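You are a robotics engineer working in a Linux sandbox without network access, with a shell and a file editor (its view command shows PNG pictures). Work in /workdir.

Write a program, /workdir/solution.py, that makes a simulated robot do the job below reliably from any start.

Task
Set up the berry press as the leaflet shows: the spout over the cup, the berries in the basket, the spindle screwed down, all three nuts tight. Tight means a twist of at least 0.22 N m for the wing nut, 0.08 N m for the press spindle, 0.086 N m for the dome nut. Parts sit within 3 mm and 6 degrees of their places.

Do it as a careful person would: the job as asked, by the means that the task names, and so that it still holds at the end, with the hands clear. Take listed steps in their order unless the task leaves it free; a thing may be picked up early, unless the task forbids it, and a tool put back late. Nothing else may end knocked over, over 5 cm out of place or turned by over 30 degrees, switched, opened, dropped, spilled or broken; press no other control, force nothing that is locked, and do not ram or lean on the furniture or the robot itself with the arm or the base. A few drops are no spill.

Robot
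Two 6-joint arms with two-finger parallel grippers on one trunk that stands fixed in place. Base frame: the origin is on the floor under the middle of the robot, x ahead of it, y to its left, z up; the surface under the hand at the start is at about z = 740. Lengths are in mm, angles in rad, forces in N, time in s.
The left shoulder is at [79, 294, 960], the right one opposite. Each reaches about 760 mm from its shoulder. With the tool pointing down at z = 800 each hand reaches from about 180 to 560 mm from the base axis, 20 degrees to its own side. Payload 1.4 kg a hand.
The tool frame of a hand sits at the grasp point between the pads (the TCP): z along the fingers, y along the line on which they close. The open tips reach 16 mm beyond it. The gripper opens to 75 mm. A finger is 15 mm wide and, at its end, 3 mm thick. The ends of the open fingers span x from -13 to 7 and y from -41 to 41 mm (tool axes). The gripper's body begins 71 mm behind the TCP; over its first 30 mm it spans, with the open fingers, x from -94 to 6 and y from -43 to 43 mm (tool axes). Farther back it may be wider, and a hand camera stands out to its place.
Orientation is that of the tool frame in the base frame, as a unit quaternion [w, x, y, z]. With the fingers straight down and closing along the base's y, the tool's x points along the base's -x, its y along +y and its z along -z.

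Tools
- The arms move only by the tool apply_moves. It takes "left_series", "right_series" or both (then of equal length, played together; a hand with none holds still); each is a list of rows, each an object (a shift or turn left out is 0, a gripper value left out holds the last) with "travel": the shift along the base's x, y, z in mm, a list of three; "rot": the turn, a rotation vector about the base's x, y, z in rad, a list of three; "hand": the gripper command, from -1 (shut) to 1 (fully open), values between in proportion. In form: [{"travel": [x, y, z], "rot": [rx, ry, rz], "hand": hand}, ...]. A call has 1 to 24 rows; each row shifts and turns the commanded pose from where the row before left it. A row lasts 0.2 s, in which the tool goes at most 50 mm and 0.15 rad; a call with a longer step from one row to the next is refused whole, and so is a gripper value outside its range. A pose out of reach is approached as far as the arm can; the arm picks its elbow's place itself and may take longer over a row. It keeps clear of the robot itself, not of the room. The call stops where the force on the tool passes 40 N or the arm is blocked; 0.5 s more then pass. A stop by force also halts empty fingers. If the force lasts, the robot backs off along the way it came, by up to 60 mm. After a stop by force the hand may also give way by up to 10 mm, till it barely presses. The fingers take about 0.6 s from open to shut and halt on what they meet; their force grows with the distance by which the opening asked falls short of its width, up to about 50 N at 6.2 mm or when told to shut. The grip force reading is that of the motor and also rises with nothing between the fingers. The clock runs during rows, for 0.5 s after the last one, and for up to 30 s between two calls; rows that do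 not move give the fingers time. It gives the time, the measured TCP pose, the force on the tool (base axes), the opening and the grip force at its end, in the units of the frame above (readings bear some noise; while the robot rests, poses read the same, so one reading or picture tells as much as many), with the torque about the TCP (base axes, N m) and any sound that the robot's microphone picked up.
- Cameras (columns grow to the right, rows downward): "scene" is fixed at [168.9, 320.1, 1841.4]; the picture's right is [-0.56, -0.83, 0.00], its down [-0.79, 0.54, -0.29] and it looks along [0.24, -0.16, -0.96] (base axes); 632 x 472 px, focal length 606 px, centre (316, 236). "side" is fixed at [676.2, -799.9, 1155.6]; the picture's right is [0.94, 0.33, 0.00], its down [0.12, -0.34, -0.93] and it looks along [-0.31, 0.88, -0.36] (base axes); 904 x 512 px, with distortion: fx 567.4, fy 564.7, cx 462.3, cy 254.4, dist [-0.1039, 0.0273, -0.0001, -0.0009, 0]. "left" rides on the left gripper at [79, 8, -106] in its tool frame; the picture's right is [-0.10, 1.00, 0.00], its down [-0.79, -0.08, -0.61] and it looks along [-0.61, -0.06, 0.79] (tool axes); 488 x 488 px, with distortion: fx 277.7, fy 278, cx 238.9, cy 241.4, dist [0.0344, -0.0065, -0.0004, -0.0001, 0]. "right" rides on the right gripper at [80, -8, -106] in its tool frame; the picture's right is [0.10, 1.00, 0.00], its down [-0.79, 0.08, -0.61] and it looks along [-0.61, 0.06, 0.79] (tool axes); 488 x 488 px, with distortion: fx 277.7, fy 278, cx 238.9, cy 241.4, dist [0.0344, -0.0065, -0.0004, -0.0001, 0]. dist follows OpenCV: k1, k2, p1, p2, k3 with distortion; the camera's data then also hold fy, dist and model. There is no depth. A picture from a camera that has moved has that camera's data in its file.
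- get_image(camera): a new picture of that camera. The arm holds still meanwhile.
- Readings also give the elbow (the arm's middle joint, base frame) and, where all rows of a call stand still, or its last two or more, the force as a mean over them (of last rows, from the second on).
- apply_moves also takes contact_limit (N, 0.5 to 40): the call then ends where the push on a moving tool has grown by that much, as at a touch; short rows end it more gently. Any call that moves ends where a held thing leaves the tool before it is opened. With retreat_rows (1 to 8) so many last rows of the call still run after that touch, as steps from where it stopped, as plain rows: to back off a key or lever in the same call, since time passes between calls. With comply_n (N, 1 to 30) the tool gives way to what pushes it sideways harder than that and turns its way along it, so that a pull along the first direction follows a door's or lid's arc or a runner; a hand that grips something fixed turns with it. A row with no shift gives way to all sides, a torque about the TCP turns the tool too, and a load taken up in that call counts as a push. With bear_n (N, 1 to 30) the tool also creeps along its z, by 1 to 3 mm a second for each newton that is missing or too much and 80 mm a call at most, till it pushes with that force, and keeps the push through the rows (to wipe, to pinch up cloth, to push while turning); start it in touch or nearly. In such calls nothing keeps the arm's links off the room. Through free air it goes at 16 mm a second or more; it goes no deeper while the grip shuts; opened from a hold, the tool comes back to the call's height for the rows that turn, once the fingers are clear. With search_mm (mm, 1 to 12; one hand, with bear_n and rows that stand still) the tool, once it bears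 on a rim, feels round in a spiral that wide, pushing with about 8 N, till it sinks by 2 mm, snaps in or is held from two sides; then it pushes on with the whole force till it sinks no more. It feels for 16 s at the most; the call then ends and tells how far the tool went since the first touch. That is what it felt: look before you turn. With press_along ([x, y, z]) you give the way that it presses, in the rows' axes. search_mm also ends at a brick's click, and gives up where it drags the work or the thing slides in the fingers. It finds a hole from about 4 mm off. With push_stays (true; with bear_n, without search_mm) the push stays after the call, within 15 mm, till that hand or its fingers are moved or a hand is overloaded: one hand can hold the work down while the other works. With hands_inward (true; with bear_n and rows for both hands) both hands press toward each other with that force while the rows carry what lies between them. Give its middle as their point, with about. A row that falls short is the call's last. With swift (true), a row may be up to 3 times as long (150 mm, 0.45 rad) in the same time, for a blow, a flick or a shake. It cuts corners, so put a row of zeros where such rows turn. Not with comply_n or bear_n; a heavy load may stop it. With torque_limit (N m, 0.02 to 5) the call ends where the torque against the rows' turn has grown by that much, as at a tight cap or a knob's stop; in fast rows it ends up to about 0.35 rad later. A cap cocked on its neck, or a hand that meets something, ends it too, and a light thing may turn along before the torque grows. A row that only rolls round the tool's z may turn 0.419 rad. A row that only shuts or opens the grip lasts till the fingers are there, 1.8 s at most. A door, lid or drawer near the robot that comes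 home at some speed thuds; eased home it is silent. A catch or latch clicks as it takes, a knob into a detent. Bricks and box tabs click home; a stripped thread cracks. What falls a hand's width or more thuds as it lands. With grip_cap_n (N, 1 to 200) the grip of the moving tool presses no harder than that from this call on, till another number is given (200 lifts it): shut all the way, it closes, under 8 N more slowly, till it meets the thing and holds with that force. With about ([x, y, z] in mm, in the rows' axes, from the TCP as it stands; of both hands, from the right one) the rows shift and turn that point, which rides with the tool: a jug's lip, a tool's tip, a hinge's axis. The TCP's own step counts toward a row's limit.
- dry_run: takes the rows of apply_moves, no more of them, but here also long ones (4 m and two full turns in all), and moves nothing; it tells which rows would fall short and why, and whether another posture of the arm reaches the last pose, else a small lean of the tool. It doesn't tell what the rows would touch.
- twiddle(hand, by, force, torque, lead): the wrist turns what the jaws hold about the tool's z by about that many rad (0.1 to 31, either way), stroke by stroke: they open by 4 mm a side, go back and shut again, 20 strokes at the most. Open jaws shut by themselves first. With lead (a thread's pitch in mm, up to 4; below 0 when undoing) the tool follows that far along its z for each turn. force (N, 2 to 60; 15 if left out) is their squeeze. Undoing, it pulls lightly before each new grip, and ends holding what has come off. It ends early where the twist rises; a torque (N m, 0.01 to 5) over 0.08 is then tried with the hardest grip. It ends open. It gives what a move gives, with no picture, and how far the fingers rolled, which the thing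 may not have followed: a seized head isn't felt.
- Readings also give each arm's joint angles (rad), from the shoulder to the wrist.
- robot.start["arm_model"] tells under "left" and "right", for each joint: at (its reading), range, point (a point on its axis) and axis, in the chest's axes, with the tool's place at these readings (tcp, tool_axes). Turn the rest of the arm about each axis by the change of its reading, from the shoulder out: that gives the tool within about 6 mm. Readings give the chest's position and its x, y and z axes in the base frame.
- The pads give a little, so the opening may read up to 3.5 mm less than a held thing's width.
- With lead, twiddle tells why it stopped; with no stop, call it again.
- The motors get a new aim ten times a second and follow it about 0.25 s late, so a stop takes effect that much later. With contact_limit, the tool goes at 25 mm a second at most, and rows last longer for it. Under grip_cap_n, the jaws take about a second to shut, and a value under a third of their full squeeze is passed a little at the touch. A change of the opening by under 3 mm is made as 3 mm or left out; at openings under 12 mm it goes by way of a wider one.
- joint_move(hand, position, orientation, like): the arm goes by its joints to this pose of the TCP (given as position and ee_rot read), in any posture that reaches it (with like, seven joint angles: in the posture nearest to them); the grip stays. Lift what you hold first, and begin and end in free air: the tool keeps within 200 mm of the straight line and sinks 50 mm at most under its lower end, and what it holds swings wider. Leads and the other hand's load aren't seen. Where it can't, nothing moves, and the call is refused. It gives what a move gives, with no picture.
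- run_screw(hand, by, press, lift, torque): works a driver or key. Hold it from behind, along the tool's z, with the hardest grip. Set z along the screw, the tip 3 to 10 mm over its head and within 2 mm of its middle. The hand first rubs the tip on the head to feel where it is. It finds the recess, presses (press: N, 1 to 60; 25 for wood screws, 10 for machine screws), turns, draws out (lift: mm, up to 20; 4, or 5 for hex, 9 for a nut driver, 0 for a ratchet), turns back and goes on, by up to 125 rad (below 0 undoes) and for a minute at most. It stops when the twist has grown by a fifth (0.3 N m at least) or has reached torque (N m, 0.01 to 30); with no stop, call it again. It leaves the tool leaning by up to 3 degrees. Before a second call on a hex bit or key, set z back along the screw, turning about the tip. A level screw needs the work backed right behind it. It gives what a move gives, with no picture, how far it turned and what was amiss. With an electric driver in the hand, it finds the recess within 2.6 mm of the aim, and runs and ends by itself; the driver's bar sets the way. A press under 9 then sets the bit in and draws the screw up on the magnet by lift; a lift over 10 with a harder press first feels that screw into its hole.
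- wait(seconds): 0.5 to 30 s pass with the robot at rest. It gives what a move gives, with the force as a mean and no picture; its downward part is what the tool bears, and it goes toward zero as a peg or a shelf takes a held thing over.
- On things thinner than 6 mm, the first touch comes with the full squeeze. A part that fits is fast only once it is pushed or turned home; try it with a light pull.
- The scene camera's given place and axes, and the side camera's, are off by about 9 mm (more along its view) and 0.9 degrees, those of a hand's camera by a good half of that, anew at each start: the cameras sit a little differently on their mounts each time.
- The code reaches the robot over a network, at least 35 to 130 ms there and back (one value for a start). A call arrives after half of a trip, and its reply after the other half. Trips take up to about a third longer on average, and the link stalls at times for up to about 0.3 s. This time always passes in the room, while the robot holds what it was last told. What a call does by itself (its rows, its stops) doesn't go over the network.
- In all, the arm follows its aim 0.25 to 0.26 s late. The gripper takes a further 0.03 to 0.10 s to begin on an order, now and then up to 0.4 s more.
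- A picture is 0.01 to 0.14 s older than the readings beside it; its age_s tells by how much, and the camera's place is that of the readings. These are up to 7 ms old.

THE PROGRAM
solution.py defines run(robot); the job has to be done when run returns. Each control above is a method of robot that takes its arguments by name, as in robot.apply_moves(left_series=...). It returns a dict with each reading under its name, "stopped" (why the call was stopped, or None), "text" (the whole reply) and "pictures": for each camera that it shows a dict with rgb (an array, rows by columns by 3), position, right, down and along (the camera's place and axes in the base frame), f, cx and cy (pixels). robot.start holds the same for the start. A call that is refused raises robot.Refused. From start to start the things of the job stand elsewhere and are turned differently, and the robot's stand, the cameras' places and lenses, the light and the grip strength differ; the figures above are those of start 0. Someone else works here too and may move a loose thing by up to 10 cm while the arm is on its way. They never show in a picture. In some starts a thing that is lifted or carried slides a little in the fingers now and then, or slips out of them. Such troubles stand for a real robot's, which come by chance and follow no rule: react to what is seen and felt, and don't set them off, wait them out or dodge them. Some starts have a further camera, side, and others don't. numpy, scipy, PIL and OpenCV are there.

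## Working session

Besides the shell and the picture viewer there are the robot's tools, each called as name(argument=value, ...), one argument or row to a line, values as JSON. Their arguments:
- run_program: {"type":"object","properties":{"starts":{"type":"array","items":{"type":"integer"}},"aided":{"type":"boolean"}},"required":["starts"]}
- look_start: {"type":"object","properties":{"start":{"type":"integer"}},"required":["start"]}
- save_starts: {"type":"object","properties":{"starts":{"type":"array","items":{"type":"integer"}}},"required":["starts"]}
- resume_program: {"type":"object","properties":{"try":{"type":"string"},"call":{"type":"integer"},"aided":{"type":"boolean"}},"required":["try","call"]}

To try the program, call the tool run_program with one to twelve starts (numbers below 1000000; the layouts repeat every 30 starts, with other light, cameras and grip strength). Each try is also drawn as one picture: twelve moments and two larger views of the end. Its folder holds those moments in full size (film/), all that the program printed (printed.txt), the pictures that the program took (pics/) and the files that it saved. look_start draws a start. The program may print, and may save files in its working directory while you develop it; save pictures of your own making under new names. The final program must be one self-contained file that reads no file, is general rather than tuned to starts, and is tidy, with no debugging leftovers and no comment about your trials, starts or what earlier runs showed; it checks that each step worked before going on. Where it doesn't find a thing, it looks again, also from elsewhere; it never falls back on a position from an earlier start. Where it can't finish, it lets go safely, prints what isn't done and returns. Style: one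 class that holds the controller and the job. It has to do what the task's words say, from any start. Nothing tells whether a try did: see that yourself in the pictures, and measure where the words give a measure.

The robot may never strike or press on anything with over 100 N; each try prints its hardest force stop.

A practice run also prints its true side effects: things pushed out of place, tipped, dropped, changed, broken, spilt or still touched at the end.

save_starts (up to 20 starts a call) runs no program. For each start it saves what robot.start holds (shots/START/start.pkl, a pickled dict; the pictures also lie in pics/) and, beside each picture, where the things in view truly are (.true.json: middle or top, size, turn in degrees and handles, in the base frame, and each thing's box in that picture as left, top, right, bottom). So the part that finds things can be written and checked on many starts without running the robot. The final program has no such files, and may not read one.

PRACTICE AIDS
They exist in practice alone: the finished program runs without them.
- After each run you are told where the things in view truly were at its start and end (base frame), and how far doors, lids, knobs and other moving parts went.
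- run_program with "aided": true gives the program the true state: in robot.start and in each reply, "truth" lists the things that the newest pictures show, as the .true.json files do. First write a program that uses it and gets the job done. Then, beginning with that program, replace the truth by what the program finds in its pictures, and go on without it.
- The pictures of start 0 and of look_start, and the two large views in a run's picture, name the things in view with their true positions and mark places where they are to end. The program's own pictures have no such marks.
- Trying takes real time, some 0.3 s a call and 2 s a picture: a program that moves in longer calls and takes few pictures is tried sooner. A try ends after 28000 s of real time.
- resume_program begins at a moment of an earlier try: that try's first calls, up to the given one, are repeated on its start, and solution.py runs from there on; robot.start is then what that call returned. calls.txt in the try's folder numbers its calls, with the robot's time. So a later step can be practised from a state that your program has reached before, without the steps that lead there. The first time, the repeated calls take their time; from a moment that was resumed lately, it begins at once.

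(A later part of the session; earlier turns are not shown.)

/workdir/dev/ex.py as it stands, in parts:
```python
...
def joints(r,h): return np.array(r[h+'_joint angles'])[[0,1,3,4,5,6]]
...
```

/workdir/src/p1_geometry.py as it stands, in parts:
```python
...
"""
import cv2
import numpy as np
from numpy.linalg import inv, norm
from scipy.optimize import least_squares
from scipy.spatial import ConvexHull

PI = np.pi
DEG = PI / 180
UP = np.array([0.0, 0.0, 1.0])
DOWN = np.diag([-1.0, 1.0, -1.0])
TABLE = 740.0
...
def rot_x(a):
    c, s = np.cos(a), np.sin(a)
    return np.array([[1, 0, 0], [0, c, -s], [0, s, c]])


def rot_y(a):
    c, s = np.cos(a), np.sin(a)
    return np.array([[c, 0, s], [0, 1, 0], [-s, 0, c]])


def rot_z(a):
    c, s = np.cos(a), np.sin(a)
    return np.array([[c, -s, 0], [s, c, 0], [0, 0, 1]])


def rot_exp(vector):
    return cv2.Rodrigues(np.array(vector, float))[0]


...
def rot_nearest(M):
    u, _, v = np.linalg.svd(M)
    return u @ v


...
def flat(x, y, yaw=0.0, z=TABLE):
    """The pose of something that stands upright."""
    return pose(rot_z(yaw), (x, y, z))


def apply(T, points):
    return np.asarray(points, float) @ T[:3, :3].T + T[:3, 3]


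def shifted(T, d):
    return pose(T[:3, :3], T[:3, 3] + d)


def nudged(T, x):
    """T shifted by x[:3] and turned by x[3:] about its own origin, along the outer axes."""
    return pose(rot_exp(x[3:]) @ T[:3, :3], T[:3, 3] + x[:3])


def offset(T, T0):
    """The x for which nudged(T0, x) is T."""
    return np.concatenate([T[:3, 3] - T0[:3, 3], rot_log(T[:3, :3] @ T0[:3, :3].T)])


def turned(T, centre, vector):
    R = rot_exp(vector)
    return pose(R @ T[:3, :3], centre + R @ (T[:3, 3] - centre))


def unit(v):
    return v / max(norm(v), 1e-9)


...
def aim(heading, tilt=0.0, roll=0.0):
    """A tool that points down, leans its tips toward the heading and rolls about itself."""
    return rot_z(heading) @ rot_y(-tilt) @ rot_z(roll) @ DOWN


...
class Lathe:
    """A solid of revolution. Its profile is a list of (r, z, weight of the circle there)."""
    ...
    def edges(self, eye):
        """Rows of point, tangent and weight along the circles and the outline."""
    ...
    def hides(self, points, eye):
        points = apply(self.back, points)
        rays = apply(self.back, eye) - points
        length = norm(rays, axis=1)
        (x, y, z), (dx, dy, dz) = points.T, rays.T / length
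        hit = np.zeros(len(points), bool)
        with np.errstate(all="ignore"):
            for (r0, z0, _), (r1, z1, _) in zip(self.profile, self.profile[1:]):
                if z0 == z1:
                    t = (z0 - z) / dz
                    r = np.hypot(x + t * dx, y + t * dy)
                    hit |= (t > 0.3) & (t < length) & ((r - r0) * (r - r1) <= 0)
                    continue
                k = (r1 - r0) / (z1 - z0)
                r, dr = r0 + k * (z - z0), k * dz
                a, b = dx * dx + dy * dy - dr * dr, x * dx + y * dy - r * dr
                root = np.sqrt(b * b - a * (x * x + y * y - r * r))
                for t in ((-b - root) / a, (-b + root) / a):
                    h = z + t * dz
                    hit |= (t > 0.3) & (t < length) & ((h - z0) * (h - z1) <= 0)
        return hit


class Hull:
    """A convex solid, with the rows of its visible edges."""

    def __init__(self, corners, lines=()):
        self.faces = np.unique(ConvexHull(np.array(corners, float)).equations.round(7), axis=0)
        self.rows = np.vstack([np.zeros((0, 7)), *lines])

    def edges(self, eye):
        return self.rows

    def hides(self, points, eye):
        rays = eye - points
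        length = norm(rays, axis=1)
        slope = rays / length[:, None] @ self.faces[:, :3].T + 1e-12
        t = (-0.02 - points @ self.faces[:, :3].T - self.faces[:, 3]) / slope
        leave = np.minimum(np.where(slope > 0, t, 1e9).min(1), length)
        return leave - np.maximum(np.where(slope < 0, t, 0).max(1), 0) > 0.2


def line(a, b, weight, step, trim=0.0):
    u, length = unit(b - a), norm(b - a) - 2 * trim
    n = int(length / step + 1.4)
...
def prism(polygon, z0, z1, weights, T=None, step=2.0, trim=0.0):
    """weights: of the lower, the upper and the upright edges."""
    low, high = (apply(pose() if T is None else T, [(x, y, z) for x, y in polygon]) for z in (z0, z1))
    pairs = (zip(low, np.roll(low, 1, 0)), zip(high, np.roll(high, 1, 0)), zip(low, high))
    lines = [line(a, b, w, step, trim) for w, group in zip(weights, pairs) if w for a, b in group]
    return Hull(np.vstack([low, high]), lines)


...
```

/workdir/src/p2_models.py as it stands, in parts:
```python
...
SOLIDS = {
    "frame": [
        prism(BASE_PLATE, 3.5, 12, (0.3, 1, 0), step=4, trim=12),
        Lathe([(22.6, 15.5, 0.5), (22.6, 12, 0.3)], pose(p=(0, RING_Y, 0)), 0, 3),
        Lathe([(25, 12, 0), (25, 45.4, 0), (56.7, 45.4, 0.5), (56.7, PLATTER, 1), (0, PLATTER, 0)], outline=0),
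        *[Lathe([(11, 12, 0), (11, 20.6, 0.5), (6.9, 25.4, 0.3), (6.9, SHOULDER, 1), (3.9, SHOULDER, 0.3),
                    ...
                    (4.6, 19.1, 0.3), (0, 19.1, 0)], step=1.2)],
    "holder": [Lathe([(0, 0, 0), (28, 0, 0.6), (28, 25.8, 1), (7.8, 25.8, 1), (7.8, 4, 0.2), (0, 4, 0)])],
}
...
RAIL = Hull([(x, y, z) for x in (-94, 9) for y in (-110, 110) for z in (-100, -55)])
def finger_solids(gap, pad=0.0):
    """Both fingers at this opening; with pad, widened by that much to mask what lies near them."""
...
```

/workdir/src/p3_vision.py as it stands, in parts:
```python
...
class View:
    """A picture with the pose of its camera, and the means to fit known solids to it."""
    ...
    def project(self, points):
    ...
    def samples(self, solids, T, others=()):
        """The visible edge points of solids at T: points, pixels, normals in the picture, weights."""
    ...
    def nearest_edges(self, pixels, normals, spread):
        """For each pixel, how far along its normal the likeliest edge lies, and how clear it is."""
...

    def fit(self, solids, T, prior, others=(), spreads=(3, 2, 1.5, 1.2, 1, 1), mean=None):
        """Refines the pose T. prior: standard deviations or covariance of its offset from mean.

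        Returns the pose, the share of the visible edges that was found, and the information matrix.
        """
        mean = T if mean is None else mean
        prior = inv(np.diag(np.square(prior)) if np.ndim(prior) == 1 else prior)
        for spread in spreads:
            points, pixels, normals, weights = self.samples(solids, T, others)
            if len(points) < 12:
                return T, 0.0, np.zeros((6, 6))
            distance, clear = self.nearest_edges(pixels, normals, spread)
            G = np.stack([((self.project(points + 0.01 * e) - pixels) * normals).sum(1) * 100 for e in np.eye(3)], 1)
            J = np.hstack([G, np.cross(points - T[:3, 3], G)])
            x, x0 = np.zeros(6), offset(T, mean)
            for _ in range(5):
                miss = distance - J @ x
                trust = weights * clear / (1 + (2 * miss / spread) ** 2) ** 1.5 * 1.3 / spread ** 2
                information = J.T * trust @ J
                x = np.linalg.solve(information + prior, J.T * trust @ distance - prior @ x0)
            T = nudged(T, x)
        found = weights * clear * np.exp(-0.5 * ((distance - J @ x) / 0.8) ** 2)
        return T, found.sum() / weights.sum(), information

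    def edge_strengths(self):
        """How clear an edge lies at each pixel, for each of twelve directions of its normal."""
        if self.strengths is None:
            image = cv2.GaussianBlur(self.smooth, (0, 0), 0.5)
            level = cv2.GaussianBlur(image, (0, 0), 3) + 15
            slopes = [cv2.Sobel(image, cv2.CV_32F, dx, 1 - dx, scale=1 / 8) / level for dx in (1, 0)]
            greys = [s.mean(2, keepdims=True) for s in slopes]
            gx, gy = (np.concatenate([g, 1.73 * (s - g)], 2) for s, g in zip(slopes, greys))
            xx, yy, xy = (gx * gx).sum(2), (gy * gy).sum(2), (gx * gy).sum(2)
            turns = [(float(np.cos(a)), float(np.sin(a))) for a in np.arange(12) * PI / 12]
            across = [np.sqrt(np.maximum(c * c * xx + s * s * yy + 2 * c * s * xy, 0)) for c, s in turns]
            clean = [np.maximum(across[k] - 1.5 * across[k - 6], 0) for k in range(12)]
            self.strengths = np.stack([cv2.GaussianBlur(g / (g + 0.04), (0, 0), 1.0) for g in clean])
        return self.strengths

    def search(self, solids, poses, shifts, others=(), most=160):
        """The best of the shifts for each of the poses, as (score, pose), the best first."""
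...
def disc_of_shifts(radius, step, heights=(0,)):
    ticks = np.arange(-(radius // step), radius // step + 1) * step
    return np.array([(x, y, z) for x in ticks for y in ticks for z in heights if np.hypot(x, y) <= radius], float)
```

View /workdir/tmp/a.jpg

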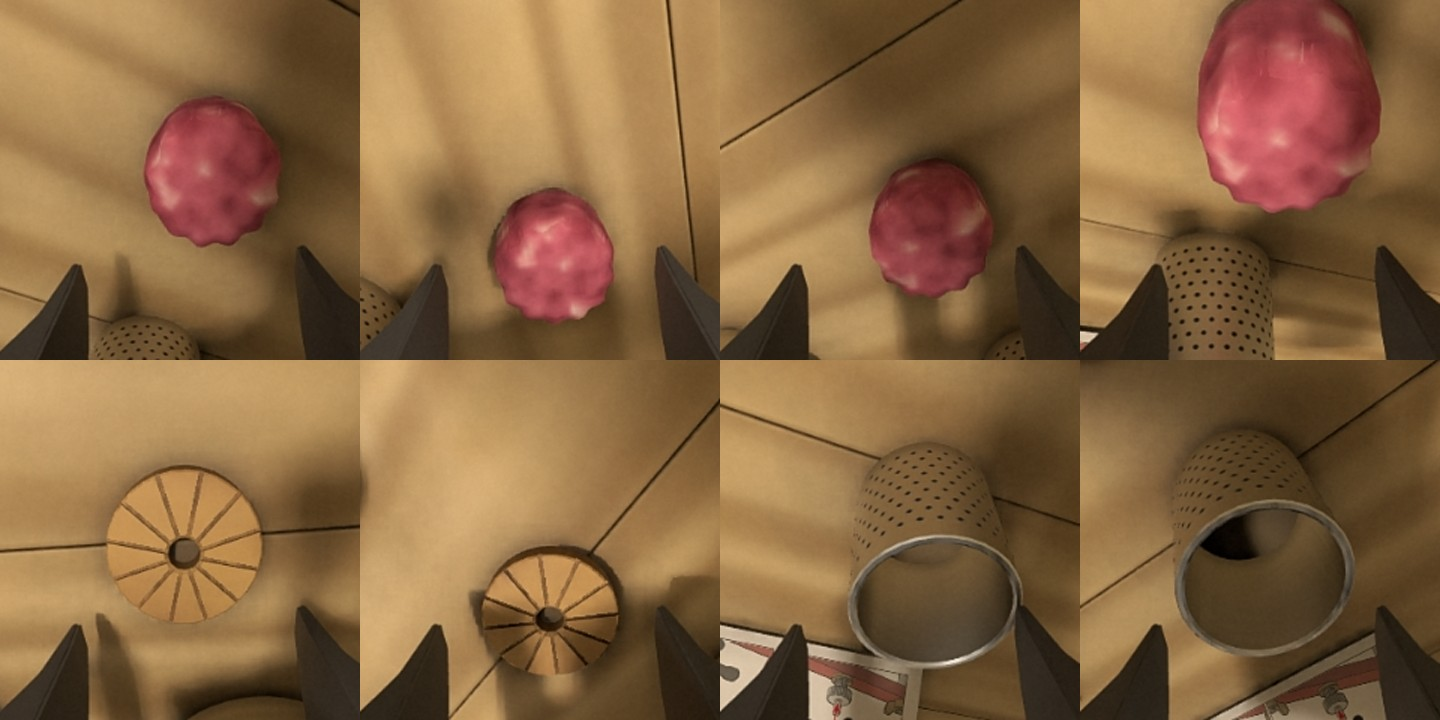

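```bash
cd /workdir; python3 - <<'E'
s=open('src/p1_geometry.py').read()
s=s.replace('''                    hit |= (t > 0.3) & (t < length) & ((h - z0) * (h - z1) <= 0)
        return hit
''','''                    hit |= (t > 0.3) & (t < length) & ((h - z0) * (h - z1) <= 0)
        return hit

    def distance(self, points):
        x, y, z = apply(self.back, points).T
        spans = np.diff(self.profile[:, :2], axis=0)
        d = np.stack([np.hypot(x, y), z], 1)[:, None] - self.profile[:-1, :2]
        along = np.clip((d * spans).sum(2) / (spans ** 2).sum(1), 0, 1)
        return norm(d - along[..., None] * spans, axis=2).min(1, initial=1e3)
''')
s=s.replace('''        return leave - np.maximum(np.where(slope < 0, t, 0).max(1), 0) > 0.2
''','''        return leave - np.maximum(np.where(slope < 0, t, 0).max(1), 0) > 0.2

    def distance(self, points):
        return (points @ self.faces[:, :3].T + self.faces[:, 3]).max(1)
''')
s=s.replace('''def shifted(T, d):
    return pose(T[:3, :3], T[:3, 3] + d)
''','''def shifted(T, d):
    T = T.copy()
    T[..., :3, 3] += d
    return T
''')
open('src/p1_geometry.py','w').write(s)

s=open('src/p2_models.py').read()
s=s.replace('''    "holder": [Lathe(''','''    "leaflet": [prism([(-96, 0), (97, 0), (60, 265), (50, 265)], -210, 210, (0, 0, 0), pose(rot_z(PI / 2) @ rot_x(PI / 2)))],
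    "holder": [Lathe(''')
s+='''

def pinch(point, heading, tilt, depth):
    """The tool's pose that has the middle of the pads at point and the tips depth below it."""
    back = depth if abs(tilt) > 50 * DEG else (depth - 5.25 * abs(np.sin(tilt))) / (np.cos(tilt) + 0.41 * np.sin(tilt))
    R = aim(heading, tilt)
    return pose(R, point - R @ (1.75 - 0.41 * back, 0, 15.3 - back))


Grip = namedtuple("Grip", "turns places depth width spare force weight")
TILTS = np.array([-25, -12, 0, 15, 25, 35, 42, 48]) * DEG
RIM = [(48.5 * rot_z(a)[:, 0] + 14 * UP, a + side) for a in np.arange(-3, 16) * 15 * DEG for side in (PI / 2, -PI / 2)]

# How each part is held: how many turns leave it alike, the points and headings of the pads,
# how far the tips reach below these, its width, the spare opening, the squeeze and its weight.
GRIPS = {
    "cup": Grip(24, [(22 * UP, 0)], 13, 44, 20, 25, 0.5),
    "pan": Grip(1, RIM, 7.5, 3, 22, 200, 1.5),
    "disc": Grip(24, [(5.5 * UP, 0)], 4, 53, 20, 200, 0.2),
    "basket": Grip(24, [(50 * UP, 0)], 13, 60, 15, 25, 0.7),
    "berries": Grip(24, [(29 * UP, 0)], 6, 46, 24, 5, 0.4),
    "plate": Grip(24, [(23 * UP, 0)], 8, 20, 22, 200, 0.7),
    "yoke": Grip(2, [((x, 0, 9), 0) for x in (0, -30, 30, -60, 60, -84, 84)], 7, 24, 22, 200, 1.5),
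    "wing": Grip(2, [(6 * UP, 0)], 4.5, 18.4, 22, 200, 0.2),
    "spindle": Grip(24, [(50 * UP, 0)], 8, 26, 22, 200, 1.0),
    "handle": Grip(4, [(5.5 * UP, PI / 4)], 4, 27.8, 18, 200, 0.5),
    "dome": Grip(24, [(6.5 * UP, 0)], 5, 19, 22, 200, 0.2),
}
RESTS = {"spindle": pose(rot_y(81.6 * DEG), (-37, 0, 6.5))}


class Part:
    """A thing on the table. It lies at spot (x, y, yaw), sits at seat in the frame, or is in a hand."""

    def __init__(self, name, slot):
        self.name, self.kind, self.slot = name, name.split()[0], slot
        self.solids, self.grip = SOLIDS[self.kind], GRIPS.get(self.kind)
        self.rest = RESTS.get(self.kind, pose())
        self.spot = self.seat = None
        points = np.vstack([solid.edges(np.array([900.0, 300, 0]))[:, :3] for solid in self.solids] + [np.zeros((1, 3))])
        self.cloud = points[::len(points) // 90 + 1]
        self.size = norm(points, axis=1).max() if self.kind != "leaflet" else 350
        self.height = points[:, 2].max()
        if self.grip:
            tilts = np.array([-125, -110, -95, -82, -65, -50, 48, 55, 65, 82, 95, 110, 128]) * DEG if self.kind == "spindle" else TILTS
            grasps = [pinch(np.array(p, float), a, t, self.grip.depth) for p, a in self.grip.places for t in tilts]
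            turns = [pose(rot_z(2 * PI * k / self.grip.turns)) for k in range(self.grip.turns)]
            self.grasps = np.array(turns) @ np.array(grasps)[:, None]
'''
open('src/p2_models.py','w').write(s)
s=open('src/p1_geometry.py').read()
s=s.replace('import cv2\n','from collections import namedtuple\n\nimport cv2\n').replace('from scipy.optimize import least_squares\n','')
open('src/p1_geometry.py','w').write(s)

s=open('src/p3_vision.py').read()
a=s.index('    def fit(self'); b=s.index('    def edge_strengths')
s=s[:a]+'''    def fit(self, solids, T, mean, covariance, others=(), spreads=(3, 2, 1.5, 1.2, 1, 1)):
        """Refines the pose T, given the covariance of its offset from mean.

        Returns the pose, the covariance that is left, and the share of the visible edges that was
        found. Edges may all seem a little too far out or in, which is allowed for as a seventh unknown.
        """
        prior = np.zeros((7, 7))
        prior[:6, :6], prior[6, 6] = inv(covariance), 1 / 0.15 ** 2
        for spread in spreads:
            points, pixels, normals, weights = self.samples(solids, T, others)
            if len(points) < 12:
                return T, covariance, 0.0
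            distance, clear = self.nearest_edges(pixels, normals, spread)
            G = np.stack([((self.project(points + 0.01 * e) - pixels) * normals).sum(1) * 100 for e in np.eye(3)], 1)
            outward = pixels - pixels.mean(0)
            swell = (outward * normals).sum(1) / norm(outward, axis=1).mean()
            J = np.column_stack([G, np.cross(points - T[:3, 3], G), swell])
            x, x0 = np.zeros(7), np.append(offset(T, mean), 0)
            for _ in range(5):
                trust = weights * clear / (1 + (2 * (distance - J @ x) / spread) ** 2) ** 1.5 / spread ** 2
                left = inv(J.T * trust @ J + prior)
                x = left @ (J.T * trust @ distance - prior @ x0)
            T = nudged(T, x[:6])
        found = weights * clear * np.exp(-0.5 * ((distance - J @ x) / 0.8) ** 2)
        return T, left[:6, :6], found.sum() / weights.sum()

'''+s[b:]
open('src/p3_vision.py','w').write(s)
E
cat > src/p4_arm.py <<'E'


# ---------------------------------------------------------------- an arm

JOINT_LOW = np.array([-2.58, -1.53, 0.33, -1.535, 0.04, -2.059])
JOINT_HIGH = np.array([3.01, 2.05, 2.9, 1.535, 3.1, 2.059])
WRIST_TO_TCP = np.array([-44.0, 0.0, -166.3])
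UPPER_ARM, FOREARM = 264.0, np.array([245.0, 0.0, 60.0])
STIFFNESS = np.array([80.0, 80.0, 80.0, 10.0, 10.0, 10.0]) * 1000
FRICTION = np.array([4.5, 12, 7, 6.5, 7, 6]) / 1000
PLAY = np.array([0.1, 0.1, 0.15, 0.2, 0.2, 0.2]) * DEG
ERROR_MEAN = np.array([0, 0, 0, 0, 0, 0, 0.6, 0, 0, 0]) * DEG
ERROR_SPREAD = np.array([1.5, 1.0, 1.0, 1.8, 2.5, 3.0, 0.4, 0.4, 0.4, 0.3]) * DEG
BODY = np.array([(-44, 0, -125, 37), (-44, 0, -166, 38), (50, 0, -118, 10), (20, 0, -122, 10),
                 *[(x, y, z, 12) for x, z in ((89, -106), (73, -120)) for y in (-11, 11)],
                 *[(x, y, -86, 15) for x in (-80, -56, -32, -8) for y in (-29, 0, 29)]], float)
FINGER_BALLS = np.array([(x, r - 0.3, z, r)
                         for z, r in ((13, 2.4), (7, 2.7), (0, 3.2), (-8, 4), (-17, 5), (-28, 7.5), (-42, 10.5), (-60, 13))
                         for x in np.linspace(7 - r, 1.4 * r - 3.5 - 0.95 * (14.5 - z), 2 if z > 10 else 4)])


def hand_balls(gap):
    """Balls (x, y, z, r) in the tool frame that cover the gripper, its camera and its fingers."""
    finger = FINGER_BALLS + (0, gap / 2, 0, 0)
    return np.vstack([BODY, finger, finger * (1, -1, 1, 1)])


def moved_balls(T, balls):
    return np.column_stack([apply(T, balls[:, :3]), balls[:, 3]])


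class Arm:
    """What is known of one arm: its kinematics, the errors of its readings, its camera and its load.

    A "reading" is a set of joint angles as the motors count them; a pose is where the tool truly is.
    """

    def __init__(self, name, slot):
        self.name, self.slot = name, slot
        s = self.side = 1 if name == "left" else -1
        self.base = np.array([60.0, 300.0 * s, 960.0])
        axes = [(-0.0975 * s, 0.9952, 0), (-0.7869, -0.0771 * s, -0.6123), (-0.6094, -0.0597 * s, 0.7906)]
        self.mount = pose(rot_nearest(np.transpose(axes)), (79.6, 7.9 * s, -106.5))
        self.errors = ERROR_MEAN.copy()
        self.q = self.command = None
        self.gap = 75.0
        self.load = self.load_pose = None

    def chain(self, q):
        """The tool's pose by the readings, and balls that cover the arm."""
        R = rot_z(-self.side * q[0])
        shoulder = self.base + 20 * R[:, 0]
        elbow = shoulder + R @ rot_y(q[1])[:, 2] * UPPER_ARM
        wrist = elbow + R @ rot_y(q[1] + q[2] - PI / 2) @ FOREARM
        R = R @ rot_y(q[1] + q[2] + q[3] - PI)
        knuckle = wrist - 74 * R[:, 2]
        centres = [*np.linspace(shoulder, elbow, 6)[2:], *np.linspace(elbow, wrist, 6)[1:], knuckle + 45 * R[:, 0]]
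        R = R @ rot_x(self.side * (q[4] - PI / 2)) @ rot_z(self.side * q[5])
        return pose(R @ DOWN, knuckle + R @ WRIST_TO_TCP), np.column_stack([centres, np.full(10, 42.0)])

    def forward(self, q):
        return self.chain(q)[0]

    def inverse(self, T):
        """The readings for one or many tool poses. Out of reach, the elbow's lies beyond its limit."""
        R = T[..., :3, :3] * (-1, 1, -1)
        x, y, z = np.moveaxis(T[..., :3, 3] - R @ WRIST_TO_TCP - self.base, -1, 0)
        heading = np.arctan2(y, x)
        c, s = np.cos(heading)[..., None], np.sin(heading)[..., None]
        ahead, aside = c * R[..., 0, :] + s * R[..., 1, :], c * R[..., 1, :] - s * R[..., 0, :]
        pitch = np.arctan2(ahead[..., 2], R[..., 2, 2])
        swing, roll = np.arcsin(np.clip(-aside[..., 2], -1, 1)), np.arctan2(aside[..., 0], aside[..., 1])
        r, z, length = np.hypot(x, y) - 20 + 74 * np.sin(pitch), z + 74 * np.cos(pitch), norm(FOREARM)
        bend = np.arccos(np.clip((r * r + z * z - UPPER_ARM ** 2 - length ** 2) / (2 * UPPER_ARM * length), -1, 1))
        q2 = np.arctan2(r, z) - np.arctan2(length * np.sin(bend), UPPER_ARM + length * np.cos(bend))
        q3 = bend + np.arctan2(FOREARM[2], FOREARM[0])
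        side = self.side
        return np.stack([-side * heading, q2, q3, pitch - q2 - q3 + PI, PI / 2 + side * swing, side * roll], -1)

    @staticmethod
    def levers(q):
        """How much gravity bends each of the four middle joints."""
        elbow, hand = np.sin(q[..., 1] + q[..., 2] - 0.24), np.sin(q[..., 1] + q[..., 2] + q[..., 3])
        return np.stack([0.65 * np.sin(q[..., 1]) + 0.45 * elbow + 0.15 * hand, elbow + 0.35 * hand, hand,
                         np.cos(q[..., 4])], -1)

    def error(self, q):
        """True minus read joint angles: fixed offsets, and sag."""
        error = np.zeros_like(q) + self.errors[:6]
        error[..., 1:5] += self.errors[6:] * self.levers(q)
        return error

    def pose(self, q=None):
        q = self.q if q is None else q
        return self.forward(q + self.error(q))

    def solve(self, T):
        """The readings at which the tool truly has the pose T."""
        q = self.inverse(T)
        return q - self.error(q - self.error(q))

    def slack(self, T):
        """How far the joint nearest to its limit is from it, with the tool at T."""
        q = self.solve(T)
        slack = np.minimum(q - JOINT_LOW, JOINT_HIGH - q).min(-1)
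        return np.where(self.inverse(T)[..., 2] < 0.3, -1, slack)

    def bearing(self, p):
        return np.arctan2(p[1] - self.base[1], p[0] - self.base[0])

    def distance(self, p):
        return np.hypot(p[0] - self.base[0], p[1] - self.base[1])

    def jacobian(self, q, point=None):
        """Shift and turn, for each joint, of the tool or of a point that rides with it."""
        T = self.forward(q)
        J = np.stack([offset(self.forward(q + 1e-5 * e), T) * 1e5 for e in np.eye(6)], 1)
        if point is not None:
            J[:3] += np.cross(J[3:].T, point - T[:3, 3]).T
        return J

    def push(self, q, force):
        """How far the commands have to lead the joints for the tool to push with this force."""
        return self.jacobian(q)[:3].T @ force / STIFFNESS if np.any(force) else 0
E
cat > src/p5_control.py <<'E'


# ---------------------------------------------------------------- the job

ORDER = ["cup", "pan", "disc", "basket", "berries", "plate", "yoke", "wing 1", "wing 2", "spindle", "handle", "dome"]


class Trouble(Exception):
    """A step did not go as it should."""


class BerryPress:
    def __init__(self, robot):
        self.robot = robot
        self.left, self.right = self.arms = Arm("left", slice(0, 10)), Arm("right", slice(10, 20))
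        names = ["frame", "holder", "leaflet", *ORDER]
        self.parts = {name: Part(name, slice(20 + 3 * i, 23 + 3 * i)) for i, name in enumerate(names)}
        self.frame = self.parts["frame"]
        self.covariance = np.diag(np.concatenate([ERROR_SPREAD, ERROR_SPREAD, np.ones(3 * len(names))]) ** 2)
        self.reply = None
        self.read(robot.start)
        for arm in self.arms:
            arm.command = arm.forward(arm.q)

    # ------------------------------------------------------------ controls

    def read(self, reply):
        self.reply = reply
        for arm in self.arms:
            w, *v = unit(np.array(reply[arm.name + "_ee_rot"], float))
            R = rot_exp(2 * np.arctan2(norm(v), w) * unit(np.array(v)))
            arm.q = arm.inverse(pose(R, reply[arm.name + "_position"]))
            arm.gap = reply[arm.name + "_finger_gap"]
        return reply

    def force(self, arm):
        return np.array(self.reply[arm.name + "_contact_force"], float)

    def send(self, arm, commands, gaps=None, **options):
        """Commands a series of readings, a row for each. Returns why it stopped, if it did."""
        rows, last = [], arm.command
        for i, q in enumerate(commands):
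            T = arm.forward(np.clip(q, JOINT_LOW - (0, 0, 0.03, 0, 0, 0), JOINT_HIGH))
            step = offset(T, last)
            n = int(max(norm(step[:3]) / 49, norm(step[3:]) / (0.44 if options.get("swift") else 0.148))) + 1
            row = {"travel": (step[:3] / n).tolist(), "rot": (step[3:] / n).tolist()}
            if gaps is not None and gaps[i] is not None:
                row["hand"] = float(np.clip(gaps[i] / 37.5 - 1, -1, 1))
            rows += [row] * n
            last = T
        for i in range(0, len(rows), 24):
            if self.read(self.robot.apply_moves(**{arm.name + "_series": rows[i:i + 24]}, **options))["stopped"]:
                arm.command = arm.forward(arm.q)
                return self.reply["stopped"]
        arm.command = last
        return None

    def commands(self, arm, path, force=0, start=None):
        """The commands that lead the joints through these readings against friction and the load's weight."""
        force = force + UP * (arm.load.grip.weight if arm.load else 0)
        commands, ways = [], np.zeros(6)
        for a, b in zip([arm.q if start is None else start, *path], path):
            ways = np.where(np.abs(b - a) > 0.0012 / len(path), np.sign(b - a), ways)
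            commands.append(b + ways * FRICTION + arm.push(b, force))
        return commands

    def follow(self, arm, path, gap=None, force=0, **options):
        """Leads the joints through a series of readings; a stop on the way is trouble."""
        stopped = self.send(arm, self.commands(arm, path, force), [gap] * len(path), **options)
        if stopped:
            raise Trouble("the %s arm was stopped: %s" % (arm.name, stopped))

    @staticmethod
    def straight(arm, start, end, pace):
        """Readings along a straight line, about pace mm apart and closer toward the end."""
        step = offset(end, start)
        n = int(max(norm(step[:3]) / pace, norm(step[3:]) / 0.12)) + 1
        shares = [*np.arange(1, n) / n, 1 - 0.45 / n, 1 - 0.15 / n, 1] if norm(step[:3]) > 5 * n else np.arange(1, n + 1) / n
        return [arm.solve(nudged(start, step * share)) for share in shares]

    def slide(self, arm, T, pace=15.0, **options):
        self.follow(arm, self.straight(arm, arm.pose(), T, pace), **options)

    def fingers(self, arm, gap, squeeze=200):
        self.send(arm, [arm.inverse(arm.command)], [gap], grip_cap_n=squeeze)

    # ------------------------------------------------------------ where things are

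    def pose_of(self, part):
        for arm in self.arms:
            if arm.load is part:
                return arm.pose() @ arm.load_pose
        if part.seat is not None:
            return self.pose_of(self.frame) @ part.seat
        return None if part.spot is None else flat(*part.spot) @ part.rest

    def standing(self, but=()):
        """The parts with known places that are in no hand."""
        return [part for part in self.parts.values()
                if (part.spot is not None or part.seat is not None) and part not in but]

    def unsettle(self, part, spread, turn):
        """Forgets what is known of a part's spot, but for this much."""
        self.covariance[part.slot] = self.covariance[:, part.slot] = 0
        self.covariance[part.slot, part.slot] = np.diag([spread, spread, turn]) ** 2

    def look(self, arm):
        view = View(self.robot.get_image(camera=arm.name)["pictures"][arm.name], arm.pose() @ arm.mount)
        view.blockers = [(finger_solids(arm.gap, 1.2) + [RAIL], arm.pose())]
        return view

    def screens(self, view, part, T):
        """The other parts that may hide this one."""
        eye = view.T[:3, 3]
        found = []
        for other in self.standing([part]) + [arm.load for arm in self.arms if arm.load not in (None, part)]:
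            place = self.pose_of(other)
            ray, to = T[:3, 3] - eye, place[:3, 3] - eye
            if norm(to - ray * np.clip(to @ ray / (ray @ ray), 0, 1)) < part.size + other.size:
                found.append((other.solids, place))
        return found

    def fit_mount(self, arm, pictures):
        """Finds where the camera sits on the hand from the fingers in (picture, opening) pairs."""
        nominal = arm.mount
        prior = np.diag(1 / np.array([4, 4, 4, 0.005, 0.005, 0.005]) ** 2)
        views = [(View(picture), finger_solids(gap)) for picture, gap in pictures]
        for spread in (12, 9, 6, 4, 3, 2, 1.5, 1, 1):
            rows = []
            for view, solids in views:
                view.T = arm.mount
                points, pixels, normals, weights = view.samples(solids, pose())
                distance, clear = view.nearest_edges(pixels, normals, spread)
                G = np.stack([((pixels - view.project(points + 0.01 * e)) * normals).sum(1) * 100 for e in np.eye(3)], 1)
                rows.append(np.column_stack([G, np.cross(points - arm.mount[:3, 3], G), distance, weights * clear]))
            rows = np.vstack(rows)
            J, distance, x = rows[:, :6], rows[:, 6], np.zeros(6)
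            for _ in range(4):
                trust = rows[:, 7] / (1 + (2 * (distance - J @ x) / spread) ** 2) ** 1.5 * 1.3 / spread ** 2
                x = np.linalg.solve(J.T * trust @ J + prior, J.T * trust @ distance - prior @ offset(arm.mount, nominal))
            arm.mount = nudged(arm.mount, x)
        return (rows[:, 7] * (np.abs(distance - J @ x) < 0.7)).sum() / rows[:, 7].sum()

    def expect(self, arm, part):
        """How a part's seeming pose depends on what is unknown, and the covariance of that pose."""
        p = self.pose_of(part)[:3, 3]
        J = arm.jacobian(arm.q, p)
        H = np.zeros((6, len(self.covariance)))
        H[:, arm.slot] = -np.hstack([J, J[:, 1:5] * arm.levers(arm.q)])
        H[:, part.slot] = np.transpose([np.eye(6)[0], np.eye(6)[1], [part.spot[1] - p[1], p[0] - part.spot[0], 0, 0, 0, 1]])
        return H, H @ self.covariance @ H.T + J * PLAY ** 2 @ J.T + np.diag([0.3] * 3 + [0.003] * 3) ** 2

    def sight(self, arm, view, part, enough=0.35):
        """Fits a part on the table to a hand's picture, and learns from it about the part and the arm.

        Returns where the part is for this hand, or None where it isn't seen as expected.
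        """
        mean = self.pose_of(part)
        H, S = self.expect(arm, part)
        others = self.screens(view, part, mean)
        radius = np.clip(2.5 * np.sqrt(max(S[0, 0], S[1, 1])), 4, 45)
        turn = 0 if part.grip and part.grip.turns > 4 and part.kind != "spindle" else min(2.5 * np.sqrt(S[5, 5]), PI)
        step = min(3 / part.size, 0.2) * (1 + turn)
        poses = [flat(*part.spot + (0, 0, k * step)) @ part.rest for k in np.arange(-(turn // step), turn // step + 1)]
        heights = np.array([-1.5, 0, 1.5]) * np.sqrt(S[2, 2]) if S[2, 2] > 9 else [0]
        found = view.search(part.solids, poses, disc_of_shifts(radius, max(1.0, radius / 22), heights), others)
        if not found:
            return None
        spreads = (6, 4, 3, 2, 1.5, 1, 1) if S[3, 3] + S[4, 4] > 0.02 ** 2 and part.size > 60 else (3, 2, 1.5, 1.2, 1, 1)
        T, left, share = view.fit(part.solids, found[0][1], mean, S, others, spreads)
        x = offset(T, mean)
        self.note(view, part, T, others, share, x, x @ inv(S) @ x)
        if share < enough or x @ inv(S) @ x > 30:
            return None
        gain = self.covariance @ H.T @ inv(S)
        self.covariance -= gain @ (S - left) @ gain.T
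        change, before = gain @ x, arm.pose()
        for each in self.arms:
            each.errors += change[each.slot]
        for each in self.parts.values():
            if each.spot is not None:
                each.spot += change[each.slot]
        shift = arm.pose() @ inv(before)
        view.T = shift @ view.T
        view.blockers = [(solids, shift @ place) for solids, place in view.blockers]
        return shift @ T

    def refit(self, view, part, mean, spread, lean, turn, axes=np.eye(3)):
        """Fits a part that is near the pose mean. Returns its pose, and the share of its edges found."""
        others = self.screens(view, part, mean)
        covariance = np.diag([0, 0, 0, lean, lean, turn]) ** 2.0
        covariance[:3, :3] = axes * np.square(spread) @ axes.T
        shifts = disc_of_shifts(2.5, 0.25) * spread @ axes.T
        step = 2 / part.size
        poses = [mean @ pose(rot_z(k * step)) for k in np.arange(-(2 * turn // step), 2 * turn // step + 1)]
        found = view.search(part.solids, poses, shifts, others)
        if not found:
            return mean, 0.0
        T, _, share = view.fit(part.solids, found[0][1], mean, covariance, others)
        self.note(view, part, T, others, share, offset(T, mean), 0)
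        return T, share

    def note(self, *_):
        pass
E
cat > src/p6_plan.py <<'E'

    # ------------------------------------------------------------ keeping clear

    def clearance(self, balls, but=(), extra=()):
        """How far each ball (x, y, z, r) is from the table and from the things on it."""
        points, radii = balls[:, :3], balls[:, 3]
        gaps = np.minimum(points[:, 2] - TABLE - radii, 60)
        for part, T in [(part, self.pose_of(part)) for part in self.standing(but)] + list(extra):
            near = norm(points - T[:3, 3], axis=1) - radii < part.size + 40
            if near.any():
                local = apply(inv(T), points[near])
                gaps[near] = np.min([gaps[near], *[solid.distance(local) - radii[near] for solid in part.solids]], 0)
        return gaps

    def room(self, arm, path, gap, but=(), load=True):
        """For each reading of a path, how far the arm, its hand and its load are from anything."""
        hand = hand_balls(gap)
        if arm.load and load:
            cloud = apply(arm.load_pose, arm.load.cloud)
            hand = np.vstack([hand, np.column_stack([cloud, np.ones(len(cloud))])])
        balls = []
        for q in path:
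            T, links = arm.chain(q + arm.error(q))
            balls.append(np.vstack([moved_balls(T, hand), links]))
        return self.clearance(np.vstack(balls), but).reshape(len(path), -1).min(1)

    @staticmethod
    def raised(arm, T, z):
        """Readings with the tool at height z above T, leant out or drawn back as far as it takes."""
        T = shifted(T, (z - T[2, 3]) * UP)
        outward, aside, _ = rot_z(arm.bearing(T[:3, 3])).T
        choices = sorted(((lean, back) for lean in range(0, 50, 4) for back in range(0, 200, 15)),
                         key=lambda c: 3 * c[0] + c[1])
        poses = np.array([shifted(turned(T, T[:3, 3], -aside * lean * DEG), -back * outward) for lean, back in choices])
        slack = arm.slack(poses)
        return arm.solve(poses[np.argmax(np.minimum(slack, 0.03))])

    def route(self, arm, goal, gap):
        """Corner readings of a clear way to the pose goal: up, across and down again."""
        start, end = arm.pose(), arm.solve(goal)
        hang = 16 if arm.load is None else max(16, *(start[2, 3] - apply(start @ arm.load_pose, arm.load.cloud)[:, 2]))
        low, top = TABLE + 85 + hang, max(start[2, 3], goal[2, 3])
        near = norm(offset(goal, start)[:3]) < 70
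        best = -1e3, None
        for z in [None] * bool(near) + [*np.arange(max(low, top), max(top + 90, TABLE + 250 + hang), 20)]:
            legs = [[] if z is None else [self.raised(arm, T, h) for h in np.arange(z, T[2, 3] + 8, -30)]
                    for T in (start, goal)]
            corners = np.array([arm.q, *legs[0][::-1], *legs[1], end])
            path, way = self.resample(arm, corners, 10, 0.1)
            room = self.room(arm, path, gap)
            wanted = np.minimum(18, np.minimum(0.7 * room[0] + 0.2 * way, 0.7 * room[-1] + 0.2 * (way[-1] - way)) - 1)
            if (room >= wanted).all():
                return corners
            best = max(best, ((room - wanted).min(), corners), key=lambda item: item[0])
        if best[0] < -10:
            raise Trouble("no clear way for the %s arm" % arm.name)
        return best[1]

    @staticmethod
    def resample(arm, corners, mm, rad, ease=False):
        """Readings along the corners, at most so far apart, and the way in mm to each."""
        points = np.array([arm.forward(q)[:3, 3] for q in corners])
        turns = np.abs(np.diff(corners, axis=0)) * (2.2, 2.2, 2, 1.3, 1.3, 1)
        marks = np.append(0, np.cumsum(np.maximum(norm(np.diff(points, axis=0), axis=1) / mm, turns.max(1) / rad) + 1e-6))
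        n = int(marks[-1]) + 1
        ticks = np.arange(n + 1.0)
        if ease:
            ticks = np.unique(np.clip([0.35, *np.arange(1, n - 0.9), n - 0.9, n - 0.4, n - 0.12, n], 0.35, n))
        ticks *= marks[-1] / n
        return np.stack([np.interp(ticks, marks, joint) for joint in corners.T], 1), ticks * mm

    def travel(self, arm, goal, gap=None):
        """Takes the tool to the pose goal on a clear way, and sets the opening once it is under way."""
        corners = self.route(arm, goal, max(gap or 0, arm.gap))
        path = list(self.resample(arm, corners, 42, 0.3, ease=True)[0])
        gaps = [None if i < min(2, len(path) - 1) else gap for i in range(len(path))]
        stopped = self.send(arm, self.commands(arm, path), gaps, swift=True)
        if stopped:
            raise Trouble("the %s arm was stopped: %s" % (arm.name, stopped))

    def home(self, arm):
        return pose(aim(0, 8 * DEG), (285, 340 * arm.side, 985))

    def make_way(self, arm):
        """Parks the other arm."""
        other = self.right if arm is self.left else self.left
        if norm(offset(other.pose(), self.home(other))[:3]) > 30:
            self.travel(other, self.home(other))

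    # ------------------------------------------------------------ choosing holds

    def hold_costs(self, arm, part, poses, rise):
        """The cost of each hold (grasp, turn) on a part at these poses; infinite where it is out of reach."""
        tools = np.asarray(poses)[..., None, None, :, :] @ part.grasps
        slack = np.minimum(arm.slack(tools), arm.slack(shifted(tools, rise * UP)))
        lowest = (tools[..., 2, :3] @ BODY[:, :3].T + tools[..., 2, 3:] - BODY[:, 3]).min(-1)
        back = tools[..., 2, :3] @ (-34, 0, -18) + tools[..., 2, 3]
        able = (slack > 0.05) & (np.abs(tools[..., 2, 1]) < 0.15) & (lowest > TABLE + 5) & (back > TABLE + 1)
        lean = np.arctan2(-tools[..., 2, 0], -tools[..., 2, 2])
        cost = ((lean - 8 * DEG) / (30 * DEG)) ** 2 + 0.15 / np.maximum(slack, 0.05) + 0.1 * arm.solve(tools)[..., 5] ** 2
        return np.where(able, cost, np.inf)

    def clear_hold(self, arm, part, T, costs, grasp, rise, spare):
        """The cheapest turn of a grasp that touches nothing else, as (cost, tool pose), or None."""
        best = None
        for turn in np.argsort(costs[grasp]):
            if not np.isfinite(costs[grasp, turn]) or best and costs[grasp, turn] > best[0]:
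                break
            tool = T @ part.grasps[grasp, turn]
            balls = np.vstack([moved_balls(tool, hand_balls(part.grip.width + spare)), arm.chain(arm.inverse(tool))[1]])
            balls = np.vstack([balls + (0, 0, z, 0) for z in np.linspace(0, rise, int(rise / 25) + 2)])
            high = balls[:, 2] - balls[:, 3] > tool[2, 3] - 4
            gaps = self.clearance(balls, [part])
            if gaps.min() > -0.5 and gaps[high].min() > 3:
                option = costs[grasp, turn] + 12 / min(gaps[high].min(), 24), tool
                best = option if best is None or option[0] < best[0] else best
        return best
E
cat > dev/hooks.py <<'E'

import sys, pickle, time, os
np.set_printoptions(precision=2, suppress=True, linewidth=200)
sys.stdout = open('out.txt', 'w', buffering=1)
NAMES = {'berry press frame': 'frame', 'enamel juice cup': 'cup', 'spouted juice pan': 'pan', 'grooved drain disc': 'disc',
         'perforated press basket': 'basket', 'muslin berry parcel': 'berries', 'pressing plate': 'plate', 'press yoke': 'yoke',
         'cross handle': 'handle', 'wing nut': 'wing', 'press spindle': 'spindle', 'dome nut': 'dome', 'spindle holder': 'holder', 'leaflet': 'leaflet'}
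def truth_spots(things):
    out = {}
    for t in things:
        k = NAMES.get(t['name'], t['name']); c = np.array(t['centre']); R = rot_z(t['yaw'] * DEG)
        if k == 'wing': k = 'wing 2' if 'wing 1' in out else 'wing 1'
        p = c + R @ [0, {'frame': 34, 'pan': 16}.get(k, 0), 0]
        out[k] = np.array([p[0], p[1], t['yaw'] * DEG])
    return out
class Counting:
    def __init__(s, robot): s.r = robot; s.n = 0; s.start = robot.start; s.Refused = robot.Refused; s.log = []; s.truth = robot.start.get('truth'); s.t = 0
    def __getattr__(s, k):
        f = getattr(s.r, k)
        def g(**kw):
            r = f(**kw); s.n += 1
            if 'truth' in r and r['truth']: s.truth = r['truth']
            s.t = r.get('time_s', s.t)
            if r.get('stopped'): print('   !! call', s.n, k, 'stopped:', r['stopped'])
            snd = [l for l in r.get('text', '').split('\n') if 'sound' in l or 'heard' in l]
            if snd: print('   !! call', s.n, snd)
            return r
        return g
def overlay(view, items, name, sc=2):
    im = cv2.resize(view.rgb[:, :, ::-1], None, fx=sc, fy=sc, interpolation=cv2.INTER_CUBIC)
    for px, col in zip(items, [(0, 255, 0), (255, 255, 0), (255, 0, 255), (0, 255, 255)] * 5):
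        for u, v in px:
            cv2.circle(im, (int(((u + .5) * sc - .5) * 16), int(((v + .5) * sc - .5) * 16)), 9, col, -1, cv2.LINE_AA, 4)
    os.makedirs('ov', exist_ok=True); cv2.imwrite('ov/%s.jpg' % name, im, [1, 88])
def show(x): return np.r_[x[:3], np.array(x[3:]) / DEG].round(2)
def _note(j, view, part, T, others, share, x, chi):
    if not hasattr(view, 'tag'): view.tag = '%04d' % j.robot.n; view.items = []
    view.items.append(view.samples(part.solids, T, others)[1]); overlay(view, view.items, view.tag)
    print('   see', view.tag, part.name, 'share %.2f chi %.1f' % (share, chi), show(x))
    os.makedirs('fits', exist_ok=True)
    with open('fits/%s.pkl' % view.tag, 'ab') as f:
        pickle.dump(dict(part=part.name, T=T, cam=view.T, share=share, tools=[(a.name, a.pose(), a.gap, a.load and a.load.name) for a in j.arms],
                         others={p.name: j.pose_of(p) for p in j.parts.values()}, seated=[p.name for p in j.parts.values() if p.seat is not None]), f)
BerryPress.note = _note
def save_state(j, name, **extra):
    d = {k: v for k, v in vars(j).items() if k not in ('robot', 'reply', 'parts', 'arms', 'left', 'right', 'frame')}
    parts = {k: {a: v for a, v in vars(p).items() if a not in ('solids', 'grip', 'cloud', 'grasps', 'size', 'height')} for k, p in j.parts.items()}
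    class P(pickle.Pickler):
        def persistent_id(s, o): return o.name if isinstance(o, (Arm, Part)) else None
    os.makedirs('ck', exist_ok=True)
    with open('ck/%s.pkl' % name, 'wb') as f: P(f).dump((d, [dict(vars(a)) for a in j.arms], parts, extra, j.robot.n))
    print('CHECKPOINT', name, 'call', j.robot.n, 't', j.robot.t)
def load_state(j, run, name):
    import glob
    class U(pickle.Unpickler):
        def persistent_load(s, k): return j.left if k == 'left' else j.right if k == 'right' else j.parts[k]
    d, arms, parts, extra, n = U(open(glob.glob('/workdir/runs/%s*/ck/%s.pkl' % (run, name))[0], 'rb')).load()
    vars(j).update(d); j.robot.n = n
    for a, v in zip(j.arms, arms): vars(a).update(v)
    for k, v in parts.items(): vars(j.parts[k]).update(v)
    return extra
def true_of(j, *names, cam='scene'):
    j.robot.get_image(camera=cam)
    for t in j.robot.truth:
        if NAMES.get(t['name']) in names: print('   TRUE', {k: v for k, v in t.items() if k not in ('box', 'size')})
def aided_start(j):
    things = list(j.robot.start['truth'])
    for k, s in truth_spots(things).items():
        p = j.parts[k]; p.spot = s + np.r_[np.random.normal(0, 4, 2), 0]; j.unsettle(p, 8, 0.04 if k == 'frame' else 0.1)
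    for arm in j.arms:
        pics = [(j.robot.start['pictures'][arm.name], 75)]; m = arm.mount
        j.fingers(arm, 30); pics.append((j.robot.get_image(camera=arm.name)['pictures'][arm.name], 30)); j.fingers(arm, 75)
        print('mount', j.fit_mount(arm, pics), show(offset(arm.mount, m)))
E
```

```text
(no output)
```

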